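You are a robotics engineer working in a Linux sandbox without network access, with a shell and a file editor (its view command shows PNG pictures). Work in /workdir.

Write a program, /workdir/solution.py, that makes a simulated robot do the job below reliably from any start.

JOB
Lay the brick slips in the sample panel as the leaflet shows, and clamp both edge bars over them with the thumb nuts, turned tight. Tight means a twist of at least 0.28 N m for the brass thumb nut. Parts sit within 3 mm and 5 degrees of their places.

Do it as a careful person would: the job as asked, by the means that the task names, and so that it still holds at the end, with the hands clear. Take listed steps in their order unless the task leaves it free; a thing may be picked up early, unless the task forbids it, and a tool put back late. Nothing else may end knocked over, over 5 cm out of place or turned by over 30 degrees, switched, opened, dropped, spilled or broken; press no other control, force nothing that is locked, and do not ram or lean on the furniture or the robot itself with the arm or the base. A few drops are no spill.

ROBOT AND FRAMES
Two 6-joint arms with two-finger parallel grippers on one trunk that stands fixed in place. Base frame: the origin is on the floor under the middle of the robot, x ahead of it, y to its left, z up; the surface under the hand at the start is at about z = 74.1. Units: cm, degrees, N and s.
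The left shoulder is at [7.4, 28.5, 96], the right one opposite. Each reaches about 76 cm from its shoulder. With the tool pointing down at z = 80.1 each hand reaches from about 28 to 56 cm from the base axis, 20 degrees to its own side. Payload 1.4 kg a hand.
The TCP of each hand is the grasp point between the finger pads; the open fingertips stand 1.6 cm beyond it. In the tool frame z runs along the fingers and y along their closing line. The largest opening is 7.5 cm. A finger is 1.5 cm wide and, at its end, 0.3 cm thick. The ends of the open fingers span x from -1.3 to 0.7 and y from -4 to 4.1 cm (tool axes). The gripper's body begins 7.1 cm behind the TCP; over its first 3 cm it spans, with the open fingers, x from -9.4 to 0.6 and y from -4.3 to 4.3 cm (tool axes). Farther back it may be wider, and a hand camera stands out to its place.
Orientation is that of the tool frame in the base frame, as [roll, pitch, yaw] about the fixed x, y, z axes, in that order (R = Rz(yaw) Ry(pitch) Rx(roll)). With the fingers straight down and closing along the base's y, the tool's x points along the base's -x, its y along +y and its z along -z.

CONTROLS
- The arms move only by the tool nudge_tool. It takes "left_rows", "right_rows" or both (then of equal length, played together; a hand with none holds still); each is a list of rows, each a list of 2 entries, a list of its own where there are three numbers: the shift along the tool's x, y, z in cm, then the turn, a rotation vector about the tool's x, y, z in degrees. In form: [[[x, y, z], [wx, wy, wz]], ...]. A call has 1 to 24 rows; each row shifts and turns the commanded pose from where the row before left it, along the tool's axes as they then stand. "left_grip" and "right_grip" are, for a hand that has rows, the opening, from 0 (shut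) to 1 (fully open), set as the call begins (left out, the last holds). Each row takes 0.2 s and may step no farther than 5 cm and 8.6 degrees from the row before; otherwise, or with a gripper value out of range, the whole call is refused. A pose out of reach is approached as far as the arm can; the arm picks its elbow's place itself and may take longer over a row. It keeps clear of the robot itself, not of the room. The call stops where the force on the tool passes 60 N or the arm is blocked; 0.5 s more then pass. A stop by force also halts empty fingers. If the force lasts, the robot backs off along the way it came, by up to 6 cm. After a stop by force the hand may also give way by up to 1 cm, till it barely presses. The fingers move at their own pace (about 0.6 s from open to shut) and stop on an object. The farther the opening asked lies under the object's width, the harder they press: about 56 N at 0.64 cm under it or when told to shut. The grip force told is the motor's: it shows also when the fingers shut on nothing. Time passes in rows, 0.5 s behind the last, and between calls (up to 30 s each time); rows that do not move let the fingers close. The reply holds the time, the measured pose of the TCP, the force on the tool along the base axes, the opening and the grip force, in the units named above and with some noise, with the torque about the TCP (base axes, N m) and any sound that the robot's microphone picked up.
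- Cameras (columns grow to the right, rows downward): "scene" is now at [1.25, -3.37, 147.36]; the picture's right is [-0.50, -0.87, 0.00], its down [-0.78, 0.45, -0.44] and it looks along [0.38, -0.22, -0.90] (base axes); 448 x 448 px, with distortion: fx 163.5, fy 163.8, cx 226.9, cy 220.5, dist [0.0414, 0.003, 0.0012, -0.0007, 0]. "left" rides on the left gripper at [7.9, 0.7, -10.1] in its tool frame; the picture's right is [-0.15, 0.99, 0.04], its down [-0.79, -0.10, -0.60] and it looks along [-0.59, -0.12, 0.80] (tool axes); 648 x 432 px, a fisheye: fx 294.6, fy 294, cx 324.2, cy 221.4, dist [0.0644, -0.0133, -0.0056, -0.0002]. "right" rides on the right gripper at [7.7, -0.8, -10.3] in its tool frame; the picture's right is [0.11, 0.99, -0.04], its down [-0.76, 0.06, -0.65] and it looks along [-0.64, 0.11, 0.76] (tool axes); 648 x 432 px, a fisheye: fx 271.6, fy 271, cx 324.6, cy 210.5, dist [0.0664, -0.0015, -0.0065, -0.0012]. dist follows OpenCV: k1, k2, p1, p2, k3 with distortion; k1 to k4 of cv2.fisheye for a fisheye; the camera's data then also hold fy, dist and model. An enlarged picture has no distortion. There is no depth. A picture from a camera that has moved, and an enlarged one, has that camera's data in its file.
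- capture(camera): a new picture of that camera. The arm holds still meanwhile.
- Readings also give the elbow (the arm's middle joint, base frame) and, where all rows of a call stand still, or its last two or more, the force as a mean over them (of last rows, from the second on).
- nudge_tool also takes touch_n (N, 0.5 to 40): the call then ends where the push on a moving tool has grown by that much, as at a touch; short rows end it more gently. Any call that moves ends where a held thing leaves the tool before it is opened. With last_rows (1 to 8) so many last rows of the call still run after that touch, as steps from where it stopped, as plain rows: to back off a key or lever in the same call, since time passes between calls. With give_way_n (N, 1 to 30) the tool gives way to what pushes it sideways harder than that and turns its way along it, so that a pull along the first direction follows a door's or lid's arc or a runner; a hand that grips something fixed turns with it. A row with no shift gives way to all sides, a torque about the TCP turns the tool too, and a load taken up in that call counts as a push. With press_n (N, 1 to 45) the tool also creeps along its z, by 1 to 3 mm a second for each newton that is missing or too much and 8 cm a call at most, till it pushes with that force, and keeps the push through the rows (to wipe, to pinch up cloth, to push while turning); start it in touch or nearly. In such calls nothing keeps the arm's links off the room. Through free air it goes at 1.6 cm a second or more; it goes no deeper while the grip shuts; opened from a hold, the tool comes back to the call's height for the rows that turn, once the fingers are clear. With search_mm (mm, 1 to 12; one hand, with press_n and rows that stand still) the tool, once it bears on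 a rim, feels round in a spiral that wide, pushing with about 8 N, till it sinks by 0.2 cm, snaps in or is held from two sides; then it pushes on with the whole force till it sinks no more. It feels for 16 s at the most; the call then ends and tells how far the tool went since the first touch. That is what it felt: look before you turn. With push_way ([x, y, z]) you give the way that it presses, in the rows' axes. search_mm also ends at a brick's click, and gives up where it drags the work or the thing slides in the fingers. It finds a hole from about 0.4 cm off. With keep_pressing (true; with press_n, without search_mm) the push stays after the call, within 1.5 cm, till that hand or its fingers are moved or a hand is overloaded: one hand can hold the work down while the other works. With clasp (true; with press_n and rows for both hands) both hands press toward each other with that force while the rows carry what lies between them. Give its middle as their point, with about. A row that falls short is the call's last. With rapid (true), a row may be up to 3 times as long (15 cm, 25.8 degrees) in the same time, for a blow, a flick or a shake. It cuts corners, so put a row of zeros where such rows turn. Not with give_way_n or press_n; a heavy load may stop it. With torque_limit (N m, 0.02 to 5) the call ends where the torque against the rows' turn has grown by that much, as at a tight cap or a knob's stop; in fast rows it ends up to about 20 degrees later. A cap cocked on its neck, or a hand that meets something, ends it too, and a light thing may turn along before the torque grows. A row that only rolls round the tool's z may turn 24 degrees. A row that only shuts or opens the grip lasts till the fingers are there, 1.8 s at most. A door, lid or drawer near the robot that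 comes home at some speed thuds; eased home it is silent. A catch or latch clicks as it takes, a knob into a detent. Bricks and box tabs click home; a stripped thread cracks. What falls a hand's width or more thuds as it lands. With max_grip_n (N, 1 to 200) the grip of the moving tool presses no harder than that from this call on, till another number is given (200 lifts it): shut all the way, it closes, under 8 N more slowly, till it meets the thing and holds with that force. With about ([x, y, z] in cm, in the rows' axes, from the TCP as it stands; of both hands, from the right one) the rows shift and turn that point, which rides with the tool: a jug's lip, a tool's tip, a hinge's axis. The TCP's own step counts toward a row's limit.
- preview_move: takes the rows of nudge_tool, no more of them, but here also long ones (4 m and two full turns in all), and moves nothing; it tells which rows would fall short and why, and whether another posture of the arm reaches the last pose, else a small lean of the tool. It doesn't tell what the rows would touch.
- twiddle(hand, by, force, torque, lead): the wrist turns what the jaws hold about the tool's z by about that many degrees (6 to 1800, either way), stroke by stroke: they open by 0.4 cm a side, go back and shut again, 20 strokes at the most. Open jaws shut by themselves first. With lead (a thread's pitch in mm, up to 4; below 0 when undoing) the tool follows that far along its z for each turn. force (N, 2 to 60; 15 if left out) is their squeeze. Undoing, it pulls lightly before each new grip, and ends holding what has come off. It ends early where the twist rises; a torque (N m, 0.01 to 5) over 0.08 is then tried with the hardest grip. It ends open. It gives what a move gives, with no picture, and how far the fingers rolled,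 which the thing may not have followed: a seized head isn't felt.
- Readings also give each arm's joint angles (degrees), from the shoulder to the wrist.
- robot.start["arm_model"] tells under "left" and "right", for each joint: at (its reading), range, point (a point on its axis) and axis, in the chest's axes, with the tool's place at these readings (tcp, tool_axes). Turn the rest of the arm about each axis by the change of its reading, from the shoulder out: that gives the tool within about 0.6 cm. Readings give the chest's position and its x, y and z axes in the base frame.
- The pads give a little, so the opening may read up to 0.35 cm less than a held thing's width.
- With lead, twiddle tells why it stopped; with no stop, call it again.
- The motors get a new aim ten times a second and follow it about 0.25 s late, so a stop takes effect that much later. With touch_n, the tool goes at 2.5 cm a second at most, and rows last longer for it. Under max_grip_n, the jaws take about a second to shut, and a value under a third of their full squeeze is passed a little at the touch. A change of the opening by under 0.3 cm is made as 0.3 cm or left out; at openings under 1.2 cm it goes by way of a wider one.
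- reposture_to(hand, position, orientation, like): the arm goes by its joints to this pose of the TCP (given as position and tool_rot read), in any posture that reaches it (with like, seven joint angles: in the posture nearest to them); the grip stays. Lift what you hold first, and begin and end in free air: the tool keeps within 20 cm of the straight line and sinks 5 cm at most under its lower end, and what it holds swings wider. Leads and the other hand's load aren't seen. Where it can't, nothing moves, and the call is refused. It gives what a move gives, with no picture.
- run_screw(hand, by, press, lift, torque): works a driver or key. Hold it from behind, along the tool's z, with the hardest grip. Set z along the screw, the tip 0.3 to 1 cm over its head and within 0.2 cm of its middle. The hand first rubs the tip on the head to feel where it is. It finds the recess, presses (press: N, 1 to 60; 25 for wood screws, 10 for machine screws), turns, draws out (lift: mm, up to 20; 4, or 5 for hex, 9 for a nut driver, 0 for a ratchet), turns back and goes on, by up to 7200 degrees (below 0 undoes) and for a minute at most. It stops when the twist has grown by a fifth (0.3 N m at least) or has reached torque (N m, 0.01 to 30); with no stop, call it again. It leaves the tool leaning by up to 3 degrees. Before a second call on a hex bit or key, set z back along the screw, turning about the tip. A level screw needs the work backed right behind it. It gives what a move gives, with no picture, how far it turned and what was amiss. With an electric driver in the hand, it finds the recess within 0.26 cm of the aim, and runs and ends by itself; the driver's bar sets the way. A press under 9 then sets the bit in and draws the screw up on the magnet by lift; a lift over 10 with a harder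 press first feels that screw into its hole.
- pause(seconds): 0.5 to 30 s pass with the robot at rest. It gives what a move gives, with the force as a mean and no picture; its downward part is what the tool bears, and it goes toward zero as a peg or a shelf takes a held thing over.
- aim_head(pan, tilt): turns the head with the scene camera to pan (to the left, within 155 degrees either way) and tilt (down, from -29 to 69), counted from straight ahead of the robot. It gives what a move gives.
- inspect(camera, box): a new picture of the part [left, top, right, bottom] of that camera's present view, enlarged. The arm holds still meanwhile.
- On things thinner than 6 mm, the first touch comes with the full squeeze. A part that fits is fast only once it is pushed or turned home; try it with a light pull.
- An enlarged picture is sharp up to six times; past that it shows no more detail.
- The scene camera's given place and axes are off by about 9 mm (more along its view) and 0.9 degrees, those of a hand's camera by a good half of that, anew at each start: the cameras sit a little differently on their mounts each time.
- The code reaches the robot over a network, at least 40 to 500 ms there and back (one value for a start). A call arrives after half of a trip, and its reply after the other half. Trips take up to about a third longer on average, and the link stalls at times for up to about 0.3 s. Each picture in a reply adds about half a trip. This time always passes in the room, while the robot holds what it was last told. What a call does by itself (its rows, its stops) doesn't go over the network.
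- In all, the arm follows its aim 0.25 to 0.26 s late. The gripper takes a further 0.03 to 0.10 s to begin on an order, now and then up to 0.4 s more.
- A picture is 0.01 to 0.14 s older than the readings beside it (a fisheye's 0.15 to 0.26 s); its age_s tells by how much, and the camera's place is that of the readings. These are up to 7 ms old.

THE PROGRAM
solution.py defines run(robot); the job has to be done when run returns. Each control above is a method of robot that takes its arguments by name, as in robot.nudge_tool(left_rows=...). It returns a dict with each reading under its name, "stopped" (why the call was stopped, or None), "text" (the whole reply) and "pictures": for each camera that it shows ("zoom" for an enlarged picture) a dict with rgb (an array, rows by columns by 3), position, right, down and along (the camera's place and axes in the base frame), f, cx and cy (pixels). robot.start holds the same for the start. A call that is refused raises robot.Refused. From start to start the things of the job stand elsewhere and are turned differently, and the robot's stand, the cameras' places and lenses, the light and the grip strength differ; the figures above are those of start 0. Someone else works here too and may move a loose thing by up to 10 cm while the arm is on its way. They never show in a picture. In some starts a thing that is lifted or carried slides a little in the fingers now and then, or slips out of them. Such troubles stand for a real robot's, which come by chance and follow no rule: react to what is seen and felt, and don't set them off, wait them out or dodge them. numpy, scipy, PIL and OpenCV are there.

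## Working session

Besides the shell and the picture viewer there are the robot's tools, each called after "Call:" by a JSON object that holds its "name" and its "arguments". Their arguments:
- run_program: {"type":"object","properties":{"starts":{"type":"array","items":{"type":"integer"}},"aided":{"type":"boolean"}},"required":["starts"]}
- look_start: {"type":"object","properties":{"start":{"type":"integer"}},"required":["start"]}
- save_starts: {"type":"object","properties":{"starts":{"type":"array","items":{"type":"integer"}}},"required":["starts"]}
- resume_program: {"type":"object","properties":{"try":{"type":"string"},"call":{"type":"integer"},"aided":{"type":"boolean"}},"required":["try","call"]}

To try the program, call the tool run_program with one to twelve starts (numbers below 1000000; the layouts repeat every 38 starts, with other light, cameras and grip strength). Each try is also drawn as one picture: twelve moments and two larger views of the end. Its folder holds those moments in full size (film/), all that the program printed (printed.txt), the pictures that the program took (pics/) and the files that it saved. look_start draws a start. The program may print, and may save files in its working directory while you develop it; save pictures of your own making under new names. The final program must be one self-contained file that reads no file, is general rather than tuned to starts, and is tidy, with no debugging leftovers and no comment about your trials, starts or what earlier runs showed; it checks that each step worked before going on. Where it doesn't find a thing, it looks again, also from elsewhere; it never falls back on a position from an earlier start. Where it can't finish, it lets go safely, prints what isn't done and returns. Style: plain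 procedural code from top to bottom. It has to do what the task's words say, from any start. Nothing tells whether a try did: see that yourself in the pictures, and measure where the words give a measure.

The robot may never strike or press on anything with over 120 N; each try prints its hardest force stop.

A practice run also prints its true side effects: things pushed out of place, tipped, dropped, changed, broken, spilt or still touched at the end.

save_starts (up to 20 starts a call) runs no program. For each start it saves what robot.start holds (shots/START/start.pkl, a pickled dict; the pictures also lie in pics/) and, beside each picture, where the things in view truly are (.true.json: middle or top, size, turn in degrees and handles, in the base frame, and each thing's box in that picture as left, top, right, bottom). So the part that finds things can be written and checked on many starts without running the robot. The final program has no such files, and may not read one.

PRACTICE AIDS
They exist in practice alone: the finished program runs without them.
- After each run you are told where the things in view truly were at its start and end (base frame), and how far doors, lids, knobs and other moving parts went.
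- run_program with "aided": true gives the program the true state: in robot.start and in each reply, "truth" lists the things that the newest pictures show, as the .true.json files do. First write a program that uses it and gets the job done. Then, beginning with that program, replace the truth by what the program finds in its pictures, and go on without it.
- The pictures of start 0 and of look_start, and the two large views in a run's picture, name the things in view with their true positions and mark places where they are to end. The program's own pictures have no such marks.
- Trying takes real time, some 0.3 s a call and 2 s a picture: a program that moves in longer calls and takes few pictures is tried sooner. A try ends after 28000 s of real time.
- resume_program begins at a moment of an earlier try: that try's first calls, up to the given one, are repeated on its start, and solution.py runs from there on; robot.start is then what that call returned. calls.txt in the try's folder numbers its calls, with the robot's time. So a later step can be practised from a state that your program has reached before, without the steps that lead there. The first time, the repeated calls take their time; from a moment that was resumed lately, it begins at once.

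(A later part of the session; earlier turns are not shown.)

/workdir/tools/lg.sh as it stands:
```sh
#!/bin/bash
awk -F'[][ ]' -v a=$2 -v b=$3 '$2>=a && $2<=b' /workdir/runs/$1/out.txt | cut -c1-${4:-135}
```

```bash
cd /workdir && cat src/g_main.py dev/hooks.py exp/u.py exp/s1.py tools/st.py
```

```text
# ---------------------------------------------------------------- the job

TRIES = 6
HEAD_AIMS = [(0, 60), (-20, 60), (20, 60), (0, 50), (0, 69), (-40, 60)]
# Where the hand cameras search, ahead of the robot and beside the panel's middle. The strip
# along the trunk, which the head camera can't see, comes first.
SEARCH_PLACES = [(19, -12), (19, 12), (19, -38), (19, 38)] + [(x, y) for x in (40, 62) for y in (-38, -12, 12, 38)]


def park_all(robot, but=None):
    for hand in SIDE:
        if hand != but:
            park(robot, hand)


def search(robot, place):
    """Looks for parts round a place on the table with a hand's camera."""
    yaw, back = (a.ravel() for a in np.meshgrid(np.arange(-120, 121, 15), (7, 12, 17)))
    views = tip_pose(place + (0, 0, 17), yaw) @ pose(xyz(back))
    views, back = (a[apply(views, [arms["left"]["mount"][:3, 3]])[:, 0, 0] > 17] for a in (views, back))
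    costs = {hand: strain(hand, views) + 0.2 * back + variety(len(views)) for hand in SIDE}
    hand = min(SIDE, key=lambda hand: costs[hand].min())
    if costs[hand].min() < np.inf:
        park_all(robot, but=hand)
        travel(robot, hand, views[costs[hand].argmin()], FULL_OPENING)
        view = plan_view([look(robot, hand)])
        rows, columns = np.indices(view["usable"].shape)
        view["usable"][np.hypot(columns - view["cx"], rows - view["cy"]) > 1.4 * view["f"]] = 0
        for leaflet in world["leaflets"]:
            blot(view, leaflet, 3)
        find_parts(view, lenience=0.1)


def look_over(robot):
    """Surveys the table, and searches with the hands for what is missing then."""
    map_obstacles()
    park_all(robot)
    survey(robot)
    for x, y in SEARCH_PLACES:
        if world["gauged"] and any(map(is_missing, KINDS)):
            map_obstacles()
            with suppress(Trouble):
                search(robot, xyz(x, y + world["panel"][1, 3], table_height()))


def face_panel(robot):
    map_obstacles()
    park_all(robot)
    pan, tilt = HEAD_AIMS[world["failures"]]
    robot.aim_head(pan=pan, tilt=tilt)
    find_panel(robot)


def calibrate(robot, hand):
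    show_panel(robot, hand)
    solve_errors(hand)


def gauge(robot):
    """Measures the kit's scale by shutting the fingers on the slip that is easiest to reach."""
    choices = [(np.inf, None, None, None)]
    for part in world["parts"]:
        if part["kind"].endswith("slip"):
            map_obstacles(part)
            grips, poor = grips_for(part["kind"])
            for hand in SIDE:
                cost = poor + grip_strain(hand, part["pose"] @ grips, FULL_OPENING) + variety(len(grips)) + variety(1)
                choices.append((cost.min() + (part["kind"] == "half slip"), hand, part, grips[cost.argmin()]))
    cost, hand, part, grip = min(choices, key=lambda choice: choice[0])
    if cost == np.inf:
        raise Trouble("no slip can be reached")
    map_obstacles(part)
    grasp(robot, hand, part, grip)
    width = arms[hand]["opening"] + PAD_GIVE
    open_and_leave(robot, hand, width + 1)
    park(robot, hand)
    set_scale(width / SIZE[part["kind"]][1])
    for hand in SIDE:
        solve_errors(hand)
    world.update(parts=[], gauged=True)


def best_plan(planner, parts):
    return min((planner(part) + (part,) for part in parts), key=lambda plan: plan[0])


def plan_room(blocked):
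    """The move of a neighbour that does most to free a part that can't be reached."""
    plans, parts = [(np.inf,) * 6], world["parts"]
    for other in parts:
        distance = length(other["pose"][:3, 3] - blocked["pose"][:3, 3])
        if other is not blocked and distance < 28:
            cost, *rest = plan_move(other, away_from=blocked)
            forget(other)
            plans.append((cost + distance / 5 + min(plan_move(blocked)[0], plan_slide(blocked)[0], 60), *rest, other))
            world["parts"] = parts
    return min(plans, key=lambda plan: plan[0])


def advance(robot, kind):
    """Makes the best next move toward seating a part of this kind: takes it if it can be gripped,
    or slides it to where it can (a nut would tip over), or else makes room round it."""
    parts = loose_parts(kind)
    cost, hand, grip, seat, target, part = best_plan(plan_move, parts)
    if cost == np.inf:
        cost, hand, press, shift, part = best_plan(plan_slide, parts)
        if cost < np.inf and kind != "thumb nut":
            map_obstacles(part)
            park_all(robot, but=hand)
            slide(robot, hand, part, press, shift)
            return
        cost, hand, grip, seat, target, part, _ = best_plan(plan_room, parts)
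    if cost == np.inf:
        raise Trouble(f"no {kind} can be reached")
    map_obstacles(part)
    park_all(robot, but=hand)
    pick_up(robot, hand, part, grip)
    if seat is None:
        set_down(robot, hand, target)
    elif kind == "thumb nut":
        screw_on(robot, hand, seat)
    else:
        seat_load(robot, hand, seat, target)


def return_to(robot, part, seat):
    """Finishes a part that was left or dropped at its seat."""
    forget(part)
    map_obstacles()
    grips, poor = grips_for(part["kind"])
    plans = []
    for hand in SIDE:
        cost, where = seat_strain(hand, part["kind"], [seat], grips)
        cost = cost + poor + variety(len(grips))
        plans.append((cost.min(), hand, where[cost.argmin()][1], grips[cost.argmin()]))
    _, hand, target, grip = min(plans, key=lambda plan: plan[0])
    park_all(robot, but=hand)
    finish_in_place(robot, hand, seat, target, grip)


def seat_one(robot, kind):
    """Brings one more part of this kind into a seat."""
    seats = open_seats(kind)
    for _ in range(10):
        at_seat = [(part, seat) for part in loose_parts(kind) for seat in seats for turn in same_looks(kind)
                   if is_within(gap(part["pose"], world["panel"] @ seat_pose(seat) @ turn), 0.8, 3, 8)]
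        if at_seat and (world["failures"] < 3 or kind == "thumb nut"):
            return_to(robot, *at_seat[0])
        elif loose_parts(kind):
            advance(robot, kind)
        else:
            raise Trouble(f"no loose {kind} is in sight")
        if open_seats(kind) != seats:
            return
    raise Trouble(f"the {kind} gets no nearer to its place")


def free_hand(robot, hand):
    """After a failed step: takes the hand up and away from the trunk, and puts down what it still holds."""
    arm = arms[hand]
    map_obstacles()
    if hand_pose(hand)[2, 3] < TRUNK_ZONE[2]:
        move(robot, hand, lifted(hand_pose(hand)))
        move(robot, hand, lifted(pose(xyz(np.clip(26 - hand_pose(hand)[0, 3], 0, 5))) @ hand_pose(hand)))
    if arm["load"] and arm["opening"] > 0.5:
        kind, grip = arm["load"]["kind"], inv(arm["load"]["pose"])
        spots = free_spots(kind)
        cost = grip_strain(hand, spots @ grip, opening_for(kind)) + 0.05 * length(spots[:, :3, 3] - hand_pose(hand)[:3, 3])
        if not np.isfinite(cost).any():
            raise Trouble(f"there is no room to put the {kind} down")
        set_down(robot, hand, spots[np.argmin(cost + variety(len(cost)))])
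    arm["load"] = None


def insist(robot, step, *arguments):
    """Does a step. Where it fails, the hands are freed, the table is looked over and it is tried again."""
    for world["failures"] in range(TRIES):
        try:
            if world["failures"] and "panel" in world:
                for hand in SIDE:
                    free_hand(robot, hand)
                look_over(robot)
            step(robot, *arguments)
            return
        except (Trouble, robot.Refused) as trouble:
            print(f"A step failed: {trouble}.")
    raise Trouble(f"the step failed {TRIES} times")


def run(robot):
    for hand in SIDE:
        arms[hand] = {"push": np.zeros(3), "drag": np.zeros(6), "errors": np.zeros(len(ERROR_SPREAD)), "barred": [], "load": None}
        note(hand, robot.start)
        arms[hand].update(aim=arms[hand]["read"], mount=inv(arms[hand]["read"]) @ prepared(robot.start["pictures"][hand])["camera"])
    world.clear()
    world.update({"scale": 1.0, "gauged": False, "table height": ROUGH_TABLE_HEIGHT, "head error": np.eye(4), "parts": [], "seated": {},
                  "clutter": np.zeros(MAP_SHAPE), "table": map_points()[..., 0] > 25, "chance": np.random.default_rng(0)})
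    try:
        insist(robot, face_panel)
        insist(robot, look_over)
        for hand in SIDE:
            insist(robot, calibrate, hand)
        insist(robot, gauge)
        for _ in range(2 * len(KINDS)):
            insist(robot, look_over)
            unfinished = [kind for kind in KINDS if open_seats(kind)]
            if not unfinished:
                break
            for _ in open_seats(unfinished[0]):
                insist(robot, seat_one, unfinished[0])
    except Trouble as trouble:
        print(f"Giving up: {trouble}.")
        for hand in SIDE:
            with suppress(Trouble, robot.Refused):
                free_hand(robot, hand)
                park(robot, hand)
    undone = [f"{len(open_seats(kind))} x {kind}" for kind in KINDS if open_seats(kind)]
    print("Not done: " + ", ".join(undone) if undone else "The panel is laid and both thumb nuts are tight.")



# ======== development hooks (never part of the final file)
import pickle, sys, time, os
np.set_printoptions(suppress=True, precision=2, linewidth=170)
_LOG = open('out.txt', 'w'); _FITS = []; _N = [0]; _LAST = {}
def log(*a):
    print('[%d t%.0f]' % (_N[0], _LAST.get('t', 0)), *a, file=_LOG); _LOG.flush()
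class Spy:
    def __init__(s, r): s.r = r; s.start = r.start; s.Refused = r.Refused
    def __getattr__(s, n):
        def f(**k):
            rep = getattr(s.r, n)(**k); _N[0] += 1
            for key in ('t', 'truth'):
                if key in rep: _LAST[key] = rep[key]
            if 't' in rep: _LAST['rep'] = rep
            if rep.get('stopped'): log('STOP', n, rep['stopped'])
            for key in rep:
                if 'sound' in key or 'heard' in key or 'reach' in key: log('SOUND', key, rep[key])
            if n == 'inspect' and k['camera'] == 'scene':
                p = dict(rep['pictures']['zoom']); p['rgb'] = cv2.imencode('.png', p['rgb'])[1]
                pickle.dump(dict(n=_N[0], box=k['box'], pic=p, truth=rep.get('truth')), open('scene.pkl', 'ab'))
            return rep
        return f
def overlay(picture, T, model, text='', guess=None):
    im = picture['rgb'][..., ::-1].copy(); im[picture['usable'] == 0] //= 2
    for TT, col in ((guess, (255, 80, 0)), (T, (0, 200, 0))):
        if TT is None: continue
        E = model(apply(inv(TT), picture['camera'][:3, 3]))
        for p in project(picture, apply(TT, E[:, :3])):
            if np.abs(p).max() < 2000: cv2.circle(im, (int(p[0] * 16), int(p[1] * 16)), 12 if TT is T else 6, col, -1, cv2.LINE_AA, 4)
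    cv2.putText(im, text, (100, im.shape[0] - 10), 0, .6, (0, 255, 255), 2)
    return im
_fit = fit
def fit(picture, guess, model, spread, pivot=(0, 0, 0), tint=None):
    T, s = _fit(picture, guess, model, spread, pivot, tint)
    who = sys._getframe(1).f_code.co_name; loc = sys._getframe(1).f_locals
    if picture.get('model') == 'fisheye':
        meta = {k: v for k, v in picture.items() if k not in ('rgb', 'channels', 'usable')}
        pickle.dump(dict(i=len(_FITS), who=who, up=sys._getframe(2).f_code.co_name, meta=meta, key=picture['rgb'][100:300:20, 200:400:20].tobytes(), usable=cv2.imencode('.png', picture['usable'])[1],
                         guess=guess, spread=spread, pivot=pivot, T=T, s=s, kind=loc.get('kind'), loose=loc.get('loose'), scale=world['scale'], seated=dict(world['seated'])), open('cases.pkl', 'ab'))
    if picture.get('model') == 'fisheye':
        d = gap(pose(pivot), inv(guess) @ T @ pose(pivot))
        log('   fit#%d' % len(_FITS), who, '%.2f' % s, d)
        _FITS.append(0)
        pickle.dump(cv2.imencode('.jpg', overlay(picture, T, model, '#%d %s %.2f' % (len(_FITS) - 1, who, s)), [1, 85])[1], open('fits.pkl', 'ab'))
    return T, s
NAMES = {'yellow brick slip': 'yellow slip', 'red brick slip': 'red slip', 'brown half slip': 'half slip', 'edge bar': 'edge bar', 'brass thumb nut': 'thumb nut'}
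def tpose(t): return pose(t['centre'][:2] + [t['foot_top_z'][0]], (0, 0, t['yaw'] + (90 if t['name'] == 'edge bar' else 0)))
def true_world(tr):
    tr = list({(t['name'], tuple(t['centre'])): t for t in tr if 'centre' in t}.values())
    pan = [t for t in tr if t['name'] == 'sample panel'][0]
    _LAST['pan'] = pan; world['panel'] = tpose(pan); world['table height'] = world['panel'][2, 3]; world.setdefault('scale', pan['size'][0] / 45.2); world.setdefault('seated', {})
    world['parts'] = [dict(kind=NAMES[t['name']], pose=tpose(t)) for t in tr if t['name'] in NAMES and t['foot_top_z'][0] < table_height() + .5]
    H = np.zeros(MAP_SHAPE); P = np.concatenate([map_points(), H[..., None]], -1)
    for t in tr:
        if t['name'] not in NAMES and t is not pan:
            q = np.abs(apply(inv(tpose(t)), P)); s = np.array(t['size']); ins = (q[..., 0] < s[0] / 2) & (q[..., 1] < s[1] / 2)
            H = np.maximum(H, ins * s[2] * ((1 - q[..., 1] / (s[1] / 2)) if 'leaflet' in t['name'] else 1))
    world['clutter'] = H; world['table'] = P[..., 0] > 17
def true_off(kind, t):
    for x in _LAST.get('truth') or []:
        if x['name'] == 'sample panel': _LAST['pan'] = x
    c = [x for x in _LAST.get('truth') or [] if NAMES.get(x['name']) == kind]
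    if not c or 'pan' not in _LAST: return None
    return min([np.r_[apply(inv(tpose(_LAST['pan'])), x['centre']) - t[:3, 3] - (0, 0, size_of(kind)[2] / 2), x['tilt']] for x in c], key=lambda v: length(v[:3]))
def _wrap(name, after):
    f = globals()[name]
    def g(*a, **k):
        n = _N[0]
        try: r = f(*a, **k)
        except Trouble as e: log('TROUBLE in', name, e); raise
        after(r, _N[0] - n, *a, **k); return r
    globals()[name] = g
_wrap('settle', lambda r, n, robot, h, goal, *a, **k: n and log('  settle', r, n, gap(hand_pose(h), goal)))
_wrap('move', lambda r, n, robot, h, goal, **k: log('  move', gap(hand_pose(h), goal), 'lead', gap(arms[h]['read'], arms[h]['aim'])[:3], _LAST['rep'][h + '_force']))
_wrap('line_up', lambda r, n, robot, h, p, t, *a: log('  lined', n, gap(t, inv(r) @ hand_pose(h) @ arms[h]['load']['pose']), 'true', true_off(arms[h]['load']['kind'], t)))
_wrap('pick_up', lambda r, n, robot, h, part, grip: log('PICKED', h, part['kind'], n, 'vs plan', gap(np.eye(4), grip @ arms[h]['load']['pose']), 'open', arms[h]['opening'], size_of(part['kind'])[1]))
_wrap('seat_load', lambda r, n, robot, h, seat, t: log('SEATED', h, seat, n, gap(t, world['seated'][seat]) if seat in world['seated'] else None, 'true', true_off(SEATS[seat][0], t)))
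_wrap('swing', lambda r, n, robot, h, nut, turns, op, **k: log('  swing', r, n, '%.0f' % turns[-1], gap(round_nut(h, nut, turns[-1]), hand_pose(h)), 'Tz', arms[h]['twist'], arms[h]['opening'], _LAST['rep'][h + '_force']))
_wrap('start_nut', lambda r, n, robot, h, seat, turns: log('STARTED', h, seat, n, turns[0], turns[-1], 'true', true_off('thumb nut', seat_pose(seat))))
_wrap('screw_on', lambda r, n, robot, h, seat: log('SCREWED', h, seat, n))
_wrap('slide', lambda r, n, robot, h, part, press, shift: log('SLID', h, part['kind'], n, shift, part['pose'][:2, 3]))
_wrap('set_down', lambda r, n, robot, h, spot: log('SETDOWN', h, n, spot[:2, 3]))
_wrap('travel', lambda r, n, robot, h, goal, *a: log('  travel', h, n, goal[:3, 3], arms[h]['joints'].round()))
_wrap('solve_errors', lambda r, n, h: log('CALIBRATED', h, '%.3f' % world['scale'], arms[h]['errors'].round(1)))
_wrap('sight_seated', lambda r, n, robot, h, kind, p, t, d: r[2] and log('PERCHED', gap(t, r[1]), 'true', true_off(kind, t)))
_adv = advance
def advance(robot, kind):
    pickle.dump((_N[0], {k: v for k, v in world.items() if k not in ('heights', 'heights with margin', 'room', 'views')}, {h: {k: v for k, v in a.items() if k != 'sights'} for h, a in arms.items()}), gzip.open('states.pkl.gz', 'ab'))
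    log('ADVANCE', kind)
    return _adv(robot, kind)
import gzip

def _parts(): return [(p['kind'][0], p['pose'][:2, 3].round(1).tolist(), *(['perched'] if p.get('perched') else [])) for p in world['parts']]
_wrap('survey', lambda r, n, robot: log('SURVEY', sorted(world['seated']), world['panel'][:3, 3], _parts(), 'MISSING' * any(map(is_missing, KINDS))))
_wrap('search', lambda r, n, robot, place: log('SEARCH', place, n, _parts()))
_wrap('gauge', lambda r, n, robot: log('GAUGED', '%.3f' % world['scale'], table_height()))
_wrap('return_to', lambda r, n, robot, part, seat: log('RETURNED', seat))
_wrap('seat_one', lambda r, n, robot, kind: None)
_wrap('tighten', lambda r, n, robot, h, nut, turns, running: log('TIGHTEN', r, n, running, arms[h]['twist']))
_wrap('draw', lambda r, n, robot, h, *a: log('  DRAWN', r))

_run=run
def run(robot): _run(Spy(robot))

def resume(robot):
    w,a=pickle.loads(STATE);world.clear();world.update(w);arms.update(a)
    for h in SIDE: note(h,robot.start);arms[h].setdefault('barred',[])
    map_obstacles()
def draw2(robot, hand, touch, shift, N, lat):
    arm = arms[hand]
    move(robot, hand, raised(touch, 1.2))
    move(robot, hand, raised(touch, -0.2), touch_n=25)
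    send(robot, hand, [arm["aim"]] * int(N/2+1), push=xyz(z=-N));f0=_LAST['rep'][hand+'_force'];z0=apply(hand_pose(hand)-touch,FINGERTIP)
    aims = [pose(share * shift) @ arm["aim"] for share in np.linspace(0, 1, int(5 + length(shift) / 0.7))]
    send(robot, hand, aims, push=xyz(z=-N) + lat * shift / length(shift));f1=_LAST['rep'][hand+'_force'];z1=apply(hand_pose(hand)-touch,FINGERTIP)
    send(robot, hand, [arm["aim"]] * int(N/2+1))
    gone = apply(hand_pose(hand) - touch, FINGERTIP) * [1, 1, 0]
    move(robot, hand, raised(hand_pose(hand), 5.5))
    return gone,f0,f1,z0,z1
def run(robot):
    resume(robot);robot=Spy(robot);h='right'
    part=min(loose_parts('half slip'),key=lambda p:p['pose'][1,3]);map_obstacles(part)
    for tilt,roll,N,lat,sg in ((0,0,7,4,-1),(50,60,7,4,1),(50,60,14,9,1),(0,0,7,4,-1),(50,90,7,4,1),(45,0,7,4,1),(0,0,7,4,-1),(50,30,7,4,1),(62,75,7,4,1),(0,0,7,4,-1),(42,60,7,4,1),(30,90,7,4,1),(0,0,7,4,-1),(50,105,7,4,1),(62,90,14,9,1)):
        spot=apply(part['pose'],xyz(z=size_of('half slip')[2]));b=to_polar(h,tip_pose(spot))[0]
        press=inv(part['pose'])@tip_pose(spot,b,tilt,roll)
        if not np.isfinite(strain(h,(part['pose']@press)[None],0)[0]):
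            roll=-roll;press=inv(part['pose'])@tip_pose(spot,b,tilt,roll)
            if not np.isfinite(strain(h,(part['pose']@press)[None],0)[0]): log('RES skip',tilt,roll);continue
        travel(robot,h,raised(part['pose']@press,5),0);sight_part(robot,h,part,.8,3)
        before=part['pose'];shift=-sg*(2 if sg>0 else 3)*xyz(np.cos(np.radians(b)),np.sin(np.radians(b)))
        gone,f0,f1,z0,z1=draw2(robot,h,before@press,shift,N,lat)
        part['pose']=pose(gone*.6)@before;sight_part(robot,h,part,1.0,8)
        log('RES',tilt,roll,N,(-(before@press)[2,:3]),'finger',gone[:2],'part',gap(before,part['pose'])[[0,1,5]],f0,f1,z0,z1[2].round(2))
import sys,pickle,gzip
run,n=sys.argv[1],int(sys.argv[2]);f=gzip.open(f'/workdir/runs/{run}/states.pkl.gz')
while True:
    k,w,a=pickle.load(f)
    if k==n: break
pickle.dump((w,a),open('/tmp/state.pkl','wb'))
```

```bash
cd /workdir && ls runs/042_start11; grep -nE "ADVANCE|PICKED|SEATED|SETDOWN|TROUBLE|SURVEY|SLID" runs/042_start11/out.txt | cut -c1-200 | head -70
```

```text
calls.txt
cases.pkl
film
film.png
fits.pkl
out.txt
pics
printed.txt
scene.pkl
solution.py
states.pkl.gz
3:[12 t16] SURVEY [] [ 47.38 -13.78  74.1 ] [('r', [38.4, 16.5]), ('h', [74.9, 22.2]), ('h', [68.0, -54.3]), ('r', [40.9, -62.5]), ('y', [51.0, -49.0]), ('h', [54.2, 16.3]), ('y', [43.1, 34.5]), ('e',
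135:[67 t149] SURVEY [] [ 48.02 -13.97  73.06] [('h', [76.0, 22.5]), ('h', [69.0, -55.1]), ('r', [41.5, -63.4]), ('r', [39.1, 16.8]), ('y', [51.7, -49.7]), ('y', [43.7, 35.0]), ('h', [55.0, 16.5]), ('
136:[67 t149] ADVANCE yellow slip
145:[76 t174] PICKED right yellow slip 9 vs plan [-0.01  0.02  0.12  0.3   0.57 -0.07] open 5.77 5.799999999999999
187:[103 t215] SEATED right 1 27 [-0.07  0.04 -0.01 -0.   -0.01 -0.02] true [-20.63  -0.11   0.12   0.  ]
188:[103 t215] ADVANCE yellow slip
198:[114 t239] PICKED left yellow slip 9 vs plan [ 0.12 -0.01  0.14 -0.25 -0.05  0.24] open 5.77 5.799999999999999
242:[143 t276] SEATED left 0 29 [-0.11 -0.04 -0.01  0.   -0.02 -0.34] true [ 0.13 -0.11  0.12  0.  ]
244:[149 t286] SURVEY [0, 1] [ 48.02 -13.97  73.06] [('h', [69.0, -55.1]), ('h', [76.0, 22.5]), ('r', [41.5, -63.4]), ('r', [39.1, 16.8]), ('h', [55.0, 16.5]), ('e', [31.7, -24.2]), ('e', [31.6, -0.2]
245:[149 t286] ADVANCE red slip
254:[157 t304] PICKED right red slip 8 vs plan [ 0.05 -0.04 -0.03  0.1  -0.04  0.51] open 5.76 5.799999999999999
321:[200 t355] SEATED right 2 43 [-0.09  0.08  0.    0.   -0.    0.01] true [ 0.09 13.54  0.12  0.  ]
322:[200 t355] ADVANCE red slip
335:[210 t370] PICKED right red slip 10 vs plan [0.15 0.04 0.61 0.19 0.05 0.71] open 5.77 5.799999999999999
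343:[218 t387] SETDOWN right 8 [ 32. -48.]
344:[218 t387] ADVANCE red slip
353:[226 t397] PICKED right red slip 8 vs plan [ 0.05  0.02 -0.   -0.01  0.53  0.13] open 5.77 5.799999999999999
389:[249 t429] SEATED right 3 23 [-0.09  0.09  0.01  0.    0.01 -0.13] true [ 0.09 -0.1   0.12  0.  ]
391:[255 t439] SURVEY [0, 1, 2, 3] [ 48.02 -13.97  73.06] [('h', [69.0, -55.1]), ('h', [76.0, 22.5]), ('e', [31.7, -24.2]), ('e', [31.6, -0.2]), ('h', [55.0, 16.5]), ('t', [65.2, 23.3]), ('t', [62.5, 
392:[255 t439] ADVANCE half slip
401:[264 t460] PICKED left half slip 9 vs plan [ 0.01 -0.01  0.19 -0.03 -0.16  0.02] open 5.75 5.799999999999999
444:[294 t500] SEATED left 4 30 [-0.13 -0.12 -0.01 -0.    0.01  0.04] true [-11.76 -10.67  -1.08   0.  ]
445:[294 t500] ADVANCE half slip
458:[307 t528] PICKED right half slip 11 vs plan [ 0.14 -0.04  0.01  0.09 -0.11  0.47] open 5.71 5.799999999999999
550:[359 t578] TROUBLE in seat_load the half slip does not go into its place
551:[359 t578] TROUBLE in seat_one the half slip does not go into its place
559:[368 t594] SETDOWN right 7 [ 50. -45.]
561:[374 t601] SURVEY [0, 1, 2, 3, 4] [ 48.02 -13.97  73.06] [('h', [76.0, 22.5]), ('h', [69.0, -55.1]), ('e', [31.7, -24.2]), ('e', [31.6, -0.2]), ('h', [49.7, -44.8]), ('t', [65.2, 23.3]), ('t', [62
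562:[374 t601] ADVANCE half slip
573:[384 t621] PICKED right half slip 10 vs plan [ 0.13  0.02  0.34  0.27 -0.29 -0.1 ] open 5.75 5.799999999999999
618:[413 t658] SEATED right 6 29 [-0.13  0.08 -0.    0.   -0.01 -0.12] true [ 0.11 13.88  0.12  0.  ]
619:[413 t658] ADVANCE half slip
629:[423 t680] SLID right half slip 10 [-11.74   2.49   0.  ] [ 56.27 -53.36]
630:[423 t680] ADVANCE half slip
643:[433 t693] PICKED right half slip 10 vs plan [ 0.16 -0.02  0.32 -0.22 -0.03  0.19] open 5.75 5.799999999999999
652:[442 t711] SETDOWN right 9 [32. 18.]
653:[442 t711] ADVANCE half slip
663:[454 t740] PICKED left half slip 9 vs plan [ 0.2   0.03  0.09  0.07 -0.42 -0.44] open 5.73 5.799999999999999
694:[476 t773] SEATED left 5 22 [ 0.01  0.06  0.01 -0.    0.    0.05] true [ 0.08 -0.24  0.12  0.  ]
695:[476 t773] ADVANCE half slip
703:[486 t797] SLID left half slip 10 [-7.05  9.71  0.  ] [69.41 34.34]
704:[486 t797] ADVANCE half slip
712:[495 t813] SLID left half slip 9 [-11.   0.   0.] [58.14 33.79]
713:[495 t813] ADVANCE half slip
721:[504 t829] SLID left half slip 9 [-1.11  1.    0.  ] [56.71 34.95]
722:[504 t829] ADVANCE half slip
730:[513 t843] SLID left half slip 9 [-1.11  1.    0.  ] [55.33 36.86]
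731:[513 t843] ADVANCE half slip
741:[523 t858] SLID left half slip 10 [-1.5  0.   0. ] [53.4  37.03]
742:[523 t858] ADVANCE half slip
750:[532 t871] SLID left half slip 9 [-1.5  0.   0. ] [51.28 36.88]
751:[532 t871] ADVANCE half slip
759:[541 t884] SLID left half slip 9 [-1.5  0.   0. ] [49.3  36.62]
760:[541 t884] ADVANCE half slip
768:[550 t897] SLID left half slip 9 [-1.5  0.   0. ] [46.59 36.51]
769:[550 t897] ADVANCE half slip
777:[559 t910] SLID left half slip 9 [-0.88 -1.21  0.  ] [44.76 34.64]
778:[559 t910] ADVANCE half slip
786:[568 t923] SLID left half slip 9 [-1.5  0.   0. ] [42.16 34.19]
787:[568 t923] TROUBLE in seat_one the half slip gets no nearer to its place
791:[576 t933] SURVEY [0, 1, 2, 3, 4, 5, 6] [ 48.02 -13.97  73.06] [('h', [41.8, 33.4]), ('e', [31.7, -24.2]), ('e', [31.6, -0.2]), ('t', [65.2, 23.3]), ('t', [62.5, -16.1])] 
792:[576 t933] ADVANCE half slip
800:[586 t956] SLID left half slip 10 [-1.   -1.11  0.  ] [40.19 32.38]
801:[586 t956] ADVANCE half slip
809:[595 t970] SLID left half slip 9 [ 0.16 -1.49  0.  ] [40.3  29.97]
810:[595 t970] ADVANCE half slip
818:[604 t983] SLID left half slip 9 [-1.49 -0.16  0.  ] [37.92 29.79]
819:[604 t983] ADVANCE half slip
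827:[613 t996] SLID left half slip 9 [-0.61 -1.37  0.  ] [36.87 27.72]
828:[613 t996] ADVANCE half slip
```

```bash
cd /workdir && cat tools/srch.py; cat tools/simplan.py; cat tools/ed.py; tools/lg.sh 042_start11 307 360 | grep -v "fit#" | cut -c1-150
```

```text
exec(open('/workdir/tools/sv.py').read())
import json
def loadpic(run,name):
    j=json.load(open(f'/workdir/runs/{run}/pics/{name}.json'));j['rgb']=cv2.imread(f'/workdir/runs/{run}/pics/{name}.png')[...,::-1].copy();return j
class Fake:
    def __init__(s,p): s.p=p
    def capture(s,camera): return {'pictures':{camera:s.p}}
def restore(run,k):
    n,w,a=states(run)[k];world.clear();world.update(w);arms.update(a);[x.setdefault('barred',[]) for x in a.values()];map_obstacles();return n
def put_arm(run,name):
    s=int(run.split('start')[1]);st=pickle.load(open(f'/workdir/shots/{s}/start.pkl','rb'));h=name.split('_')[1]
    note(h,st);m=inv(arms[h]['read'])@prepared(st['pictures'][h])['camera']
    p=loadpic(run,name);read=prepared(p)['camera']@inv(m);arms[h].update(read=read,joints=joints_for(h,read)[0],opening=7.5,trail=0)
    return h,Fake(p)
def hview(run,name):
    h,r=put_arm(run,name);view=plan_view([look(r,h)])
    rows, columns = np.indices(view["usable"].shape)
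    view["usable"][np.hypot(columns - view["cx"], rows - view["cy"]) > 1.4 * view["f"]] = 0
    for leaflet in world["leaflets"]: blot(view, leaflet, 3)
    return view
def dbg(view,kind):
    maps, colour = edge_maps(view), colours(view)
    least_clear, least_score, least_seen, least_coloured = SIGNS[kind]
    coloured, edges = has_colour(kind, colour) & (view["usable"] > 0), part_edges(kind, FAR_ABOVE, False)
    where = (cv2.blur(np.float32(coloured), (13, 13))[::2, ::2] > 0.7 * least_coloured)
    for guess in best_places(maps, edges, np.arange(0, 1 if kind == "thumb nut" else 180, 3), where, least_clear)[:5]:
        T, score = fit(view, guess, lambda _: edges, (0.4, 0.4, 0.5, 0, 0, 2 * (kind != "thumb nut")))
        seen = share(view, view["usable"], kind, T)
        print('  ',T[:3,3],'%.0f'%heading(T),'score %.2f seen %.2f col %.2f'%(score,seen,share(view, coloured, kind, T)/max(seen,.01)),np.median(sample(colour,top_pixels(view,kind,T)).reshape(-1,3),0))
    im=view['rgb'][...,::-1].copy();im[view['usable']==0]//=2;im2=im.copy();im2[coloured]=(0,255,0)
    c=int(view['cx']);return np.hstack([i[330:80:-1,c+170:c-170:-1] for i in (im,im2)])
exec(open('/workdir/tools/sv.py').read())
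_h=open('/workdir/dev/hooks.py').read();_LAST={};exec(_h[_h.index('def true_world'):_h.index('def true_off')])
O=[];C=[0]
_bp=best_plan
def best_plan(p,parts):
    r=_bp(p,parts);C[0]=r[0]
    if p is plan_room: O.append('ROOM')
    return r
def park_all(*a,**k): pass
def pick_up(r,h,part,grip): forget(part);arms[h]['load']=part
def set_down(r,h,t): world['parts'].append(dict(kind=arms[h]['load']['kind'],pose=t));O.append('s%.0f,'%C[0])
def seat_load(r,h,seat,t=None): world['seated'][seat]=seat_pose(seat);O.append('%s%.0f,'%(h[0].upper(),C[0]))
screw_on=seat_load
def slide(r,h,part,press,shift): part['pose']=pose(shift)@part['pose'];O.append('d%.0f/%.0f@%.0f,'%(length(shift),C[0],slant(press)))
for s in map(int,sys.argv[1:]):
    O.clear();t=time.time()
    if s in RUNS:
        tp=setup(s);survey(None)
        for k,T in tp: add_part(dict(kind=k,pose=T))
    else: world.clear();true_world(truth(s))
    world.update(failures=0,chance=np.random.default_rng(0))
    for h in SIDE: arms[h]=dict(errors=np.array([0,0,0,1.25,0,0,.1,.2,1.1,.7+(.8*(s in RUNS)),.1,-.45-.8*(s in RUNS),0,-.6,0,0,0,0,0]),barred=[],mount=pose((8.1,0,-10.5)))
    for kind in KINDS:
        O.append(' '+kind[0].upper()+':')
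        try:
            for _ in open_seats(kind): seat_one(None,kind)
        except Trouble as e: O.append('STUCK '+str(e));break
    print(s,''.join(O),'%.0fs'%(time.time()-t),flush=True)
import re
def sub(f,a,b,n=1):
    s=open(f).read();assert a in s,(f,a);open(f,'w').write(s.replace(a,b,n))
def subfn(f,name,new):
    s=open(f).read()
    i=s.index('\ndef %s('%name)+1;m=re.search(r'\n\n\n',s[i:]);j=i+m.start() if m else len(s)
    open(f,'w').write(s[:i]+new.strip('\n')+s[j:] if new else s[:i]+s[j+3:])
A,B,C,D,E,F,G=['/workdir/src/'+n+'.py' for n in 'a_geom b_vision c_survey d_plan e_arm f_skills g_main'.split()]
[307 t528] PICKED right half slip 11 vs plan [ 0.14 -0.04  0.01  0.09 -0.11  0.47] open 5.71 5.799999999999999
[308 t533]   travel right 1 [ 42.41 -26.8   80.26] [ 15.  36.  98.  55. 126. 104.]
[310 t535]   move [ 0.25  0.19  0.21  0.12 -0.3  -0.  ] lead [0.25 0.2  0.11] [-4.5, -2.3, -1.6]
[311 t536]   move [-0.07 -0.02  0.09  0.11 -0.3  -0.1 ] lead [0.18 0.19 0.2 ] [-5.9, -2.8, -1.8]
[311 t536]   settle True 2 [-0.07 -0.02 -0.11  0.11 -0.3  -0.1 ]
[312 t537]   move [-0.3  -0.2  -0.17 -0.41  0.59  0.05] lead [-0.11 -0.01  0.04] [0.5, -0.2, 0.3]
[314 t538]   move [ 0.11 -0.02  0.18 -0.08  0.03  0.  ] lead [-0.01  0.05  0.2 ] [2.4, -0.3, -1.5]
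[314 t538]   settle True 1 [ 0.11 -0.02 -0.03 -0.08  0.03  0.  ]
[315 t538]   lined 4 [-0.   -0.06  0.02  0.01  0.14 -0.03] true [ 0.11 13.88 -1.18  0.  ]
[316 t540]   move [ 0.07 -0.    0.03 -0.12 -0.24  0.06] lead [0.07 0.01 0.22] [2.4, 1.6, -1.4]
[317 t541]   move [-0.15  0.04 -0.22  0.13  0.27 -0.02] lead [-0.09  0.02  0.01] [0.3, -0.6, 0.4]
[318 t542]   move [-0.15 -0.01 -0.53  0.04  0.26 -0.13] lead [-0.24  0.01 -0.52] [2.1, 0.5, 4.0]
[319 t543]   move [-0.17  0.01 -0.51  0.14  0.27 -0.12] lead [-0.41  0.02 -1.03] [2.4, 1.4, 6.5]
[321 t544]   move [ 0.13 -0.02  0.73  0.37 -0.02 -0.31] lead [-0.29  0.11  0.11] [1.3, 0.7, -1.4]
[323 t546]   move [ 0.68  0.01  0.56  0.3  -1.28 -0.03] lead [0.38 0.17 0.61] [-0.2, 0.7, -4.1]
[324 t547]   move [-0.18 -0.06 -0.25 -0.44  0.06 -0.01] lead [0.2  0.12 0.42] [5.9, 3.1, -4.8]
[325 t548]   move [-0.21 -0.   -0.1  -0.3   0.39  0.24] lead [ 0.01 -0.06  0.33] [2.9, 0.6, -2.4]
[326 t549]   move [-0.1   0.11 -0.2   0.01  0.43  0.18] lead [-0.1   0.04  0.13] [1.3, 0.8, -1.0]
[326 t549]   settle False 4 [-0.1   0.11 -0.2   0.01  0.43  0.18]
[327 t549]   lined 7 [ 0.11  0.07  0.19  0.23  0.16 -0.65] true [ 0.11 13.88 -1.18  0.  ]
[328 t550]   move [-0.04  0.1  -0.13 -0.22 -0.02  0.22] lead [-0.13  0.15 -0.  ] [0.5, -0.5, 0.3]
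[329 t551]   move [ 0.08  0.05 -0.01  0.5  -0.33  0.08] lead [-0.06  0.21 -0.04] [-0.6, -1.0, -0.3]
[330 t552]   move [-0.06  0.07 -0.02  0.54  0.39 -0.15] lead [-0.12  0.34 -0.04] [0.5, 0.0, -0.5]
[331 t553]   move [ 0.1   0.11  0.07  0.43 -0.17 -0.32] lead [-0.02  0.57  0.02] [-4.7, -3.2, 0.0]
[333 t555]   move [ 0.23 -0.11  0.45 -0.68 -0.48  0.36] lead [0.23 0.37 0.48] [-2.9, -1.1, -1.7]
[335 t556]   move [ 0.07 -0.11  0.09 -0.28 -0.13  0.  ] lead [0.3  0.17 0.59] [-0.2, -1.1, -3.8]
[336 t558]   move [ 0.08 -0.14  0.01 -0.34 -0.3  -0.21] lead [0.37 0.11 0.6 ] [-0.3, 0.4, -3.1]
[337 t559]   move [-0.22 -0.11 -0.12 -0.13  0.37 -0.09] lead [0.14 0.08 0.5 ] [0.6, 0.2, -2.2]
[338 t560]   move [-0.09 -0.06 -0.09 -0.11  0.29 -0.16] lead [0.05 0.03 0.41] [4.7, 2.6, -3.5]
[338 t560]   settle True 4 [-0.09 -0.06 -0.1  -0.11  0.29 -0.16]
[340 t561]   move [ 0.15  0.   -0.06 -0.03 -0.29  0.1 ] lead [0.2  0.04 0.33] [0.7, 1.4, -1.4]
[341 t562]   move [-0.15 -0.04 -0.03 -0.11  0.42  0.07] lead [ 0.05 -0.02  0.32] [-0.2, 1.0, -1.9]
[342 t563]   move [ 0.05  0.11 -0.09  0.31 -0.32 -0.21] lead [0.09 0.1  0.21] [-1.2, -0.3, -1.3]
[343 t564]   move [ 0.01  0.09  0.04  0.23 -0.02  0.29] lead [0.11 0.1  0.25] [-3.4, -1.6, -1.9]
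[343 t564]   settle True 4 [ 0.01  0.09 -0.23  0.23 -0.02  0.29]
[344 t564]   lined 12 [-0.03 -0.02  0.27  0.18 -0.18 -0.28] true [ 0.11 13.88 -1.18  0.  ]
[345 t566]   move [-0.23 -0.12 -0.31 -0.04  0.5  -0.2 ] lead [-0.13  0.05 -0.04] [0.2, -0.7, 0.8]
[346 t566]   move [ 0.05  0.03 -0.01  0.1   0.2  -0.17] lead [-0.07  0.09 -0.07] [-5.4, -1.1, 0.6]
[347 t568]   move [ 0.06  0.16  0.05  0.33 -0.09  0.09] lead [-0.    0.25 -0.04] [-3.5, -1.4, 1.6]
[348 t569]   move [ 0.08  0.14  0.06  0.23 -0.1   0.03] lead [0.08 0.35 0.03] [-4.6, -2.1, 1.4]
[350 t570]   move [-0.02 -0.08  0.34 -0.55 -0.36  0.29] lead [0.08 0.12 0.38] [1.7, 0.4, -2.8]
[352 t572]   move [-0.01 -0.07  0.09 -0.38 -0.11 -0.  ] lead [0.06 0.06 0.49] [4.0, 0.7, -4.0]
[352 t572]   settle True 1 [-0.01 -0.07  0.09 -0.38 -0.11 -0.  ]
[353 t572]   lined 4 [-0.09  0.02 -0.16 -0.15  0.52 -0.08] true [ 0.11 13.88 -1.18  0.  ]
[354 t573]   move [-0.01 -0.01 -0.19 -0.09  0.32  0.37] lead [0.05 0.05 0.3 ] [0.5, 0.3, 0.8]
[355 t574]   move [-0.09 -0.05 -0.23  0.1   0.03 -0.38] lead [-0.04  0.01  0.07] [-0.9, -1.8, 0.6]
[356 t575]   move [-0.15 -0.07 -0.49  0.07  0.18 -0.22] lead [-0.2   0.08 -0.42] [-1.3, 0.4, 1.6]
[357 t576]   move [-0.17 -0.07 -0.48  0.06  0.26 -0.18] lead [-0.37  0.01 -0.9 ] [0.9, 1.9, 6.0]
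[359 t578]   move [ 0.7   0.19  1.22  0.29 -0.99  0.3 ] lead [0.31 0.2  0.6 ] [-0.5, 0.3, -4.0]
[359 t578] TROUBLE in seat_load the half slip does not go into its place
[359 t578] TROUBLE in seat_one the half slip does not go into its place
[360 t580]   move [-0.05  0.01 -0.02  0.09  0.01  0.12] lead [0.24 0.13 0.6 ] [2.1, 0.9, -4.1]
```

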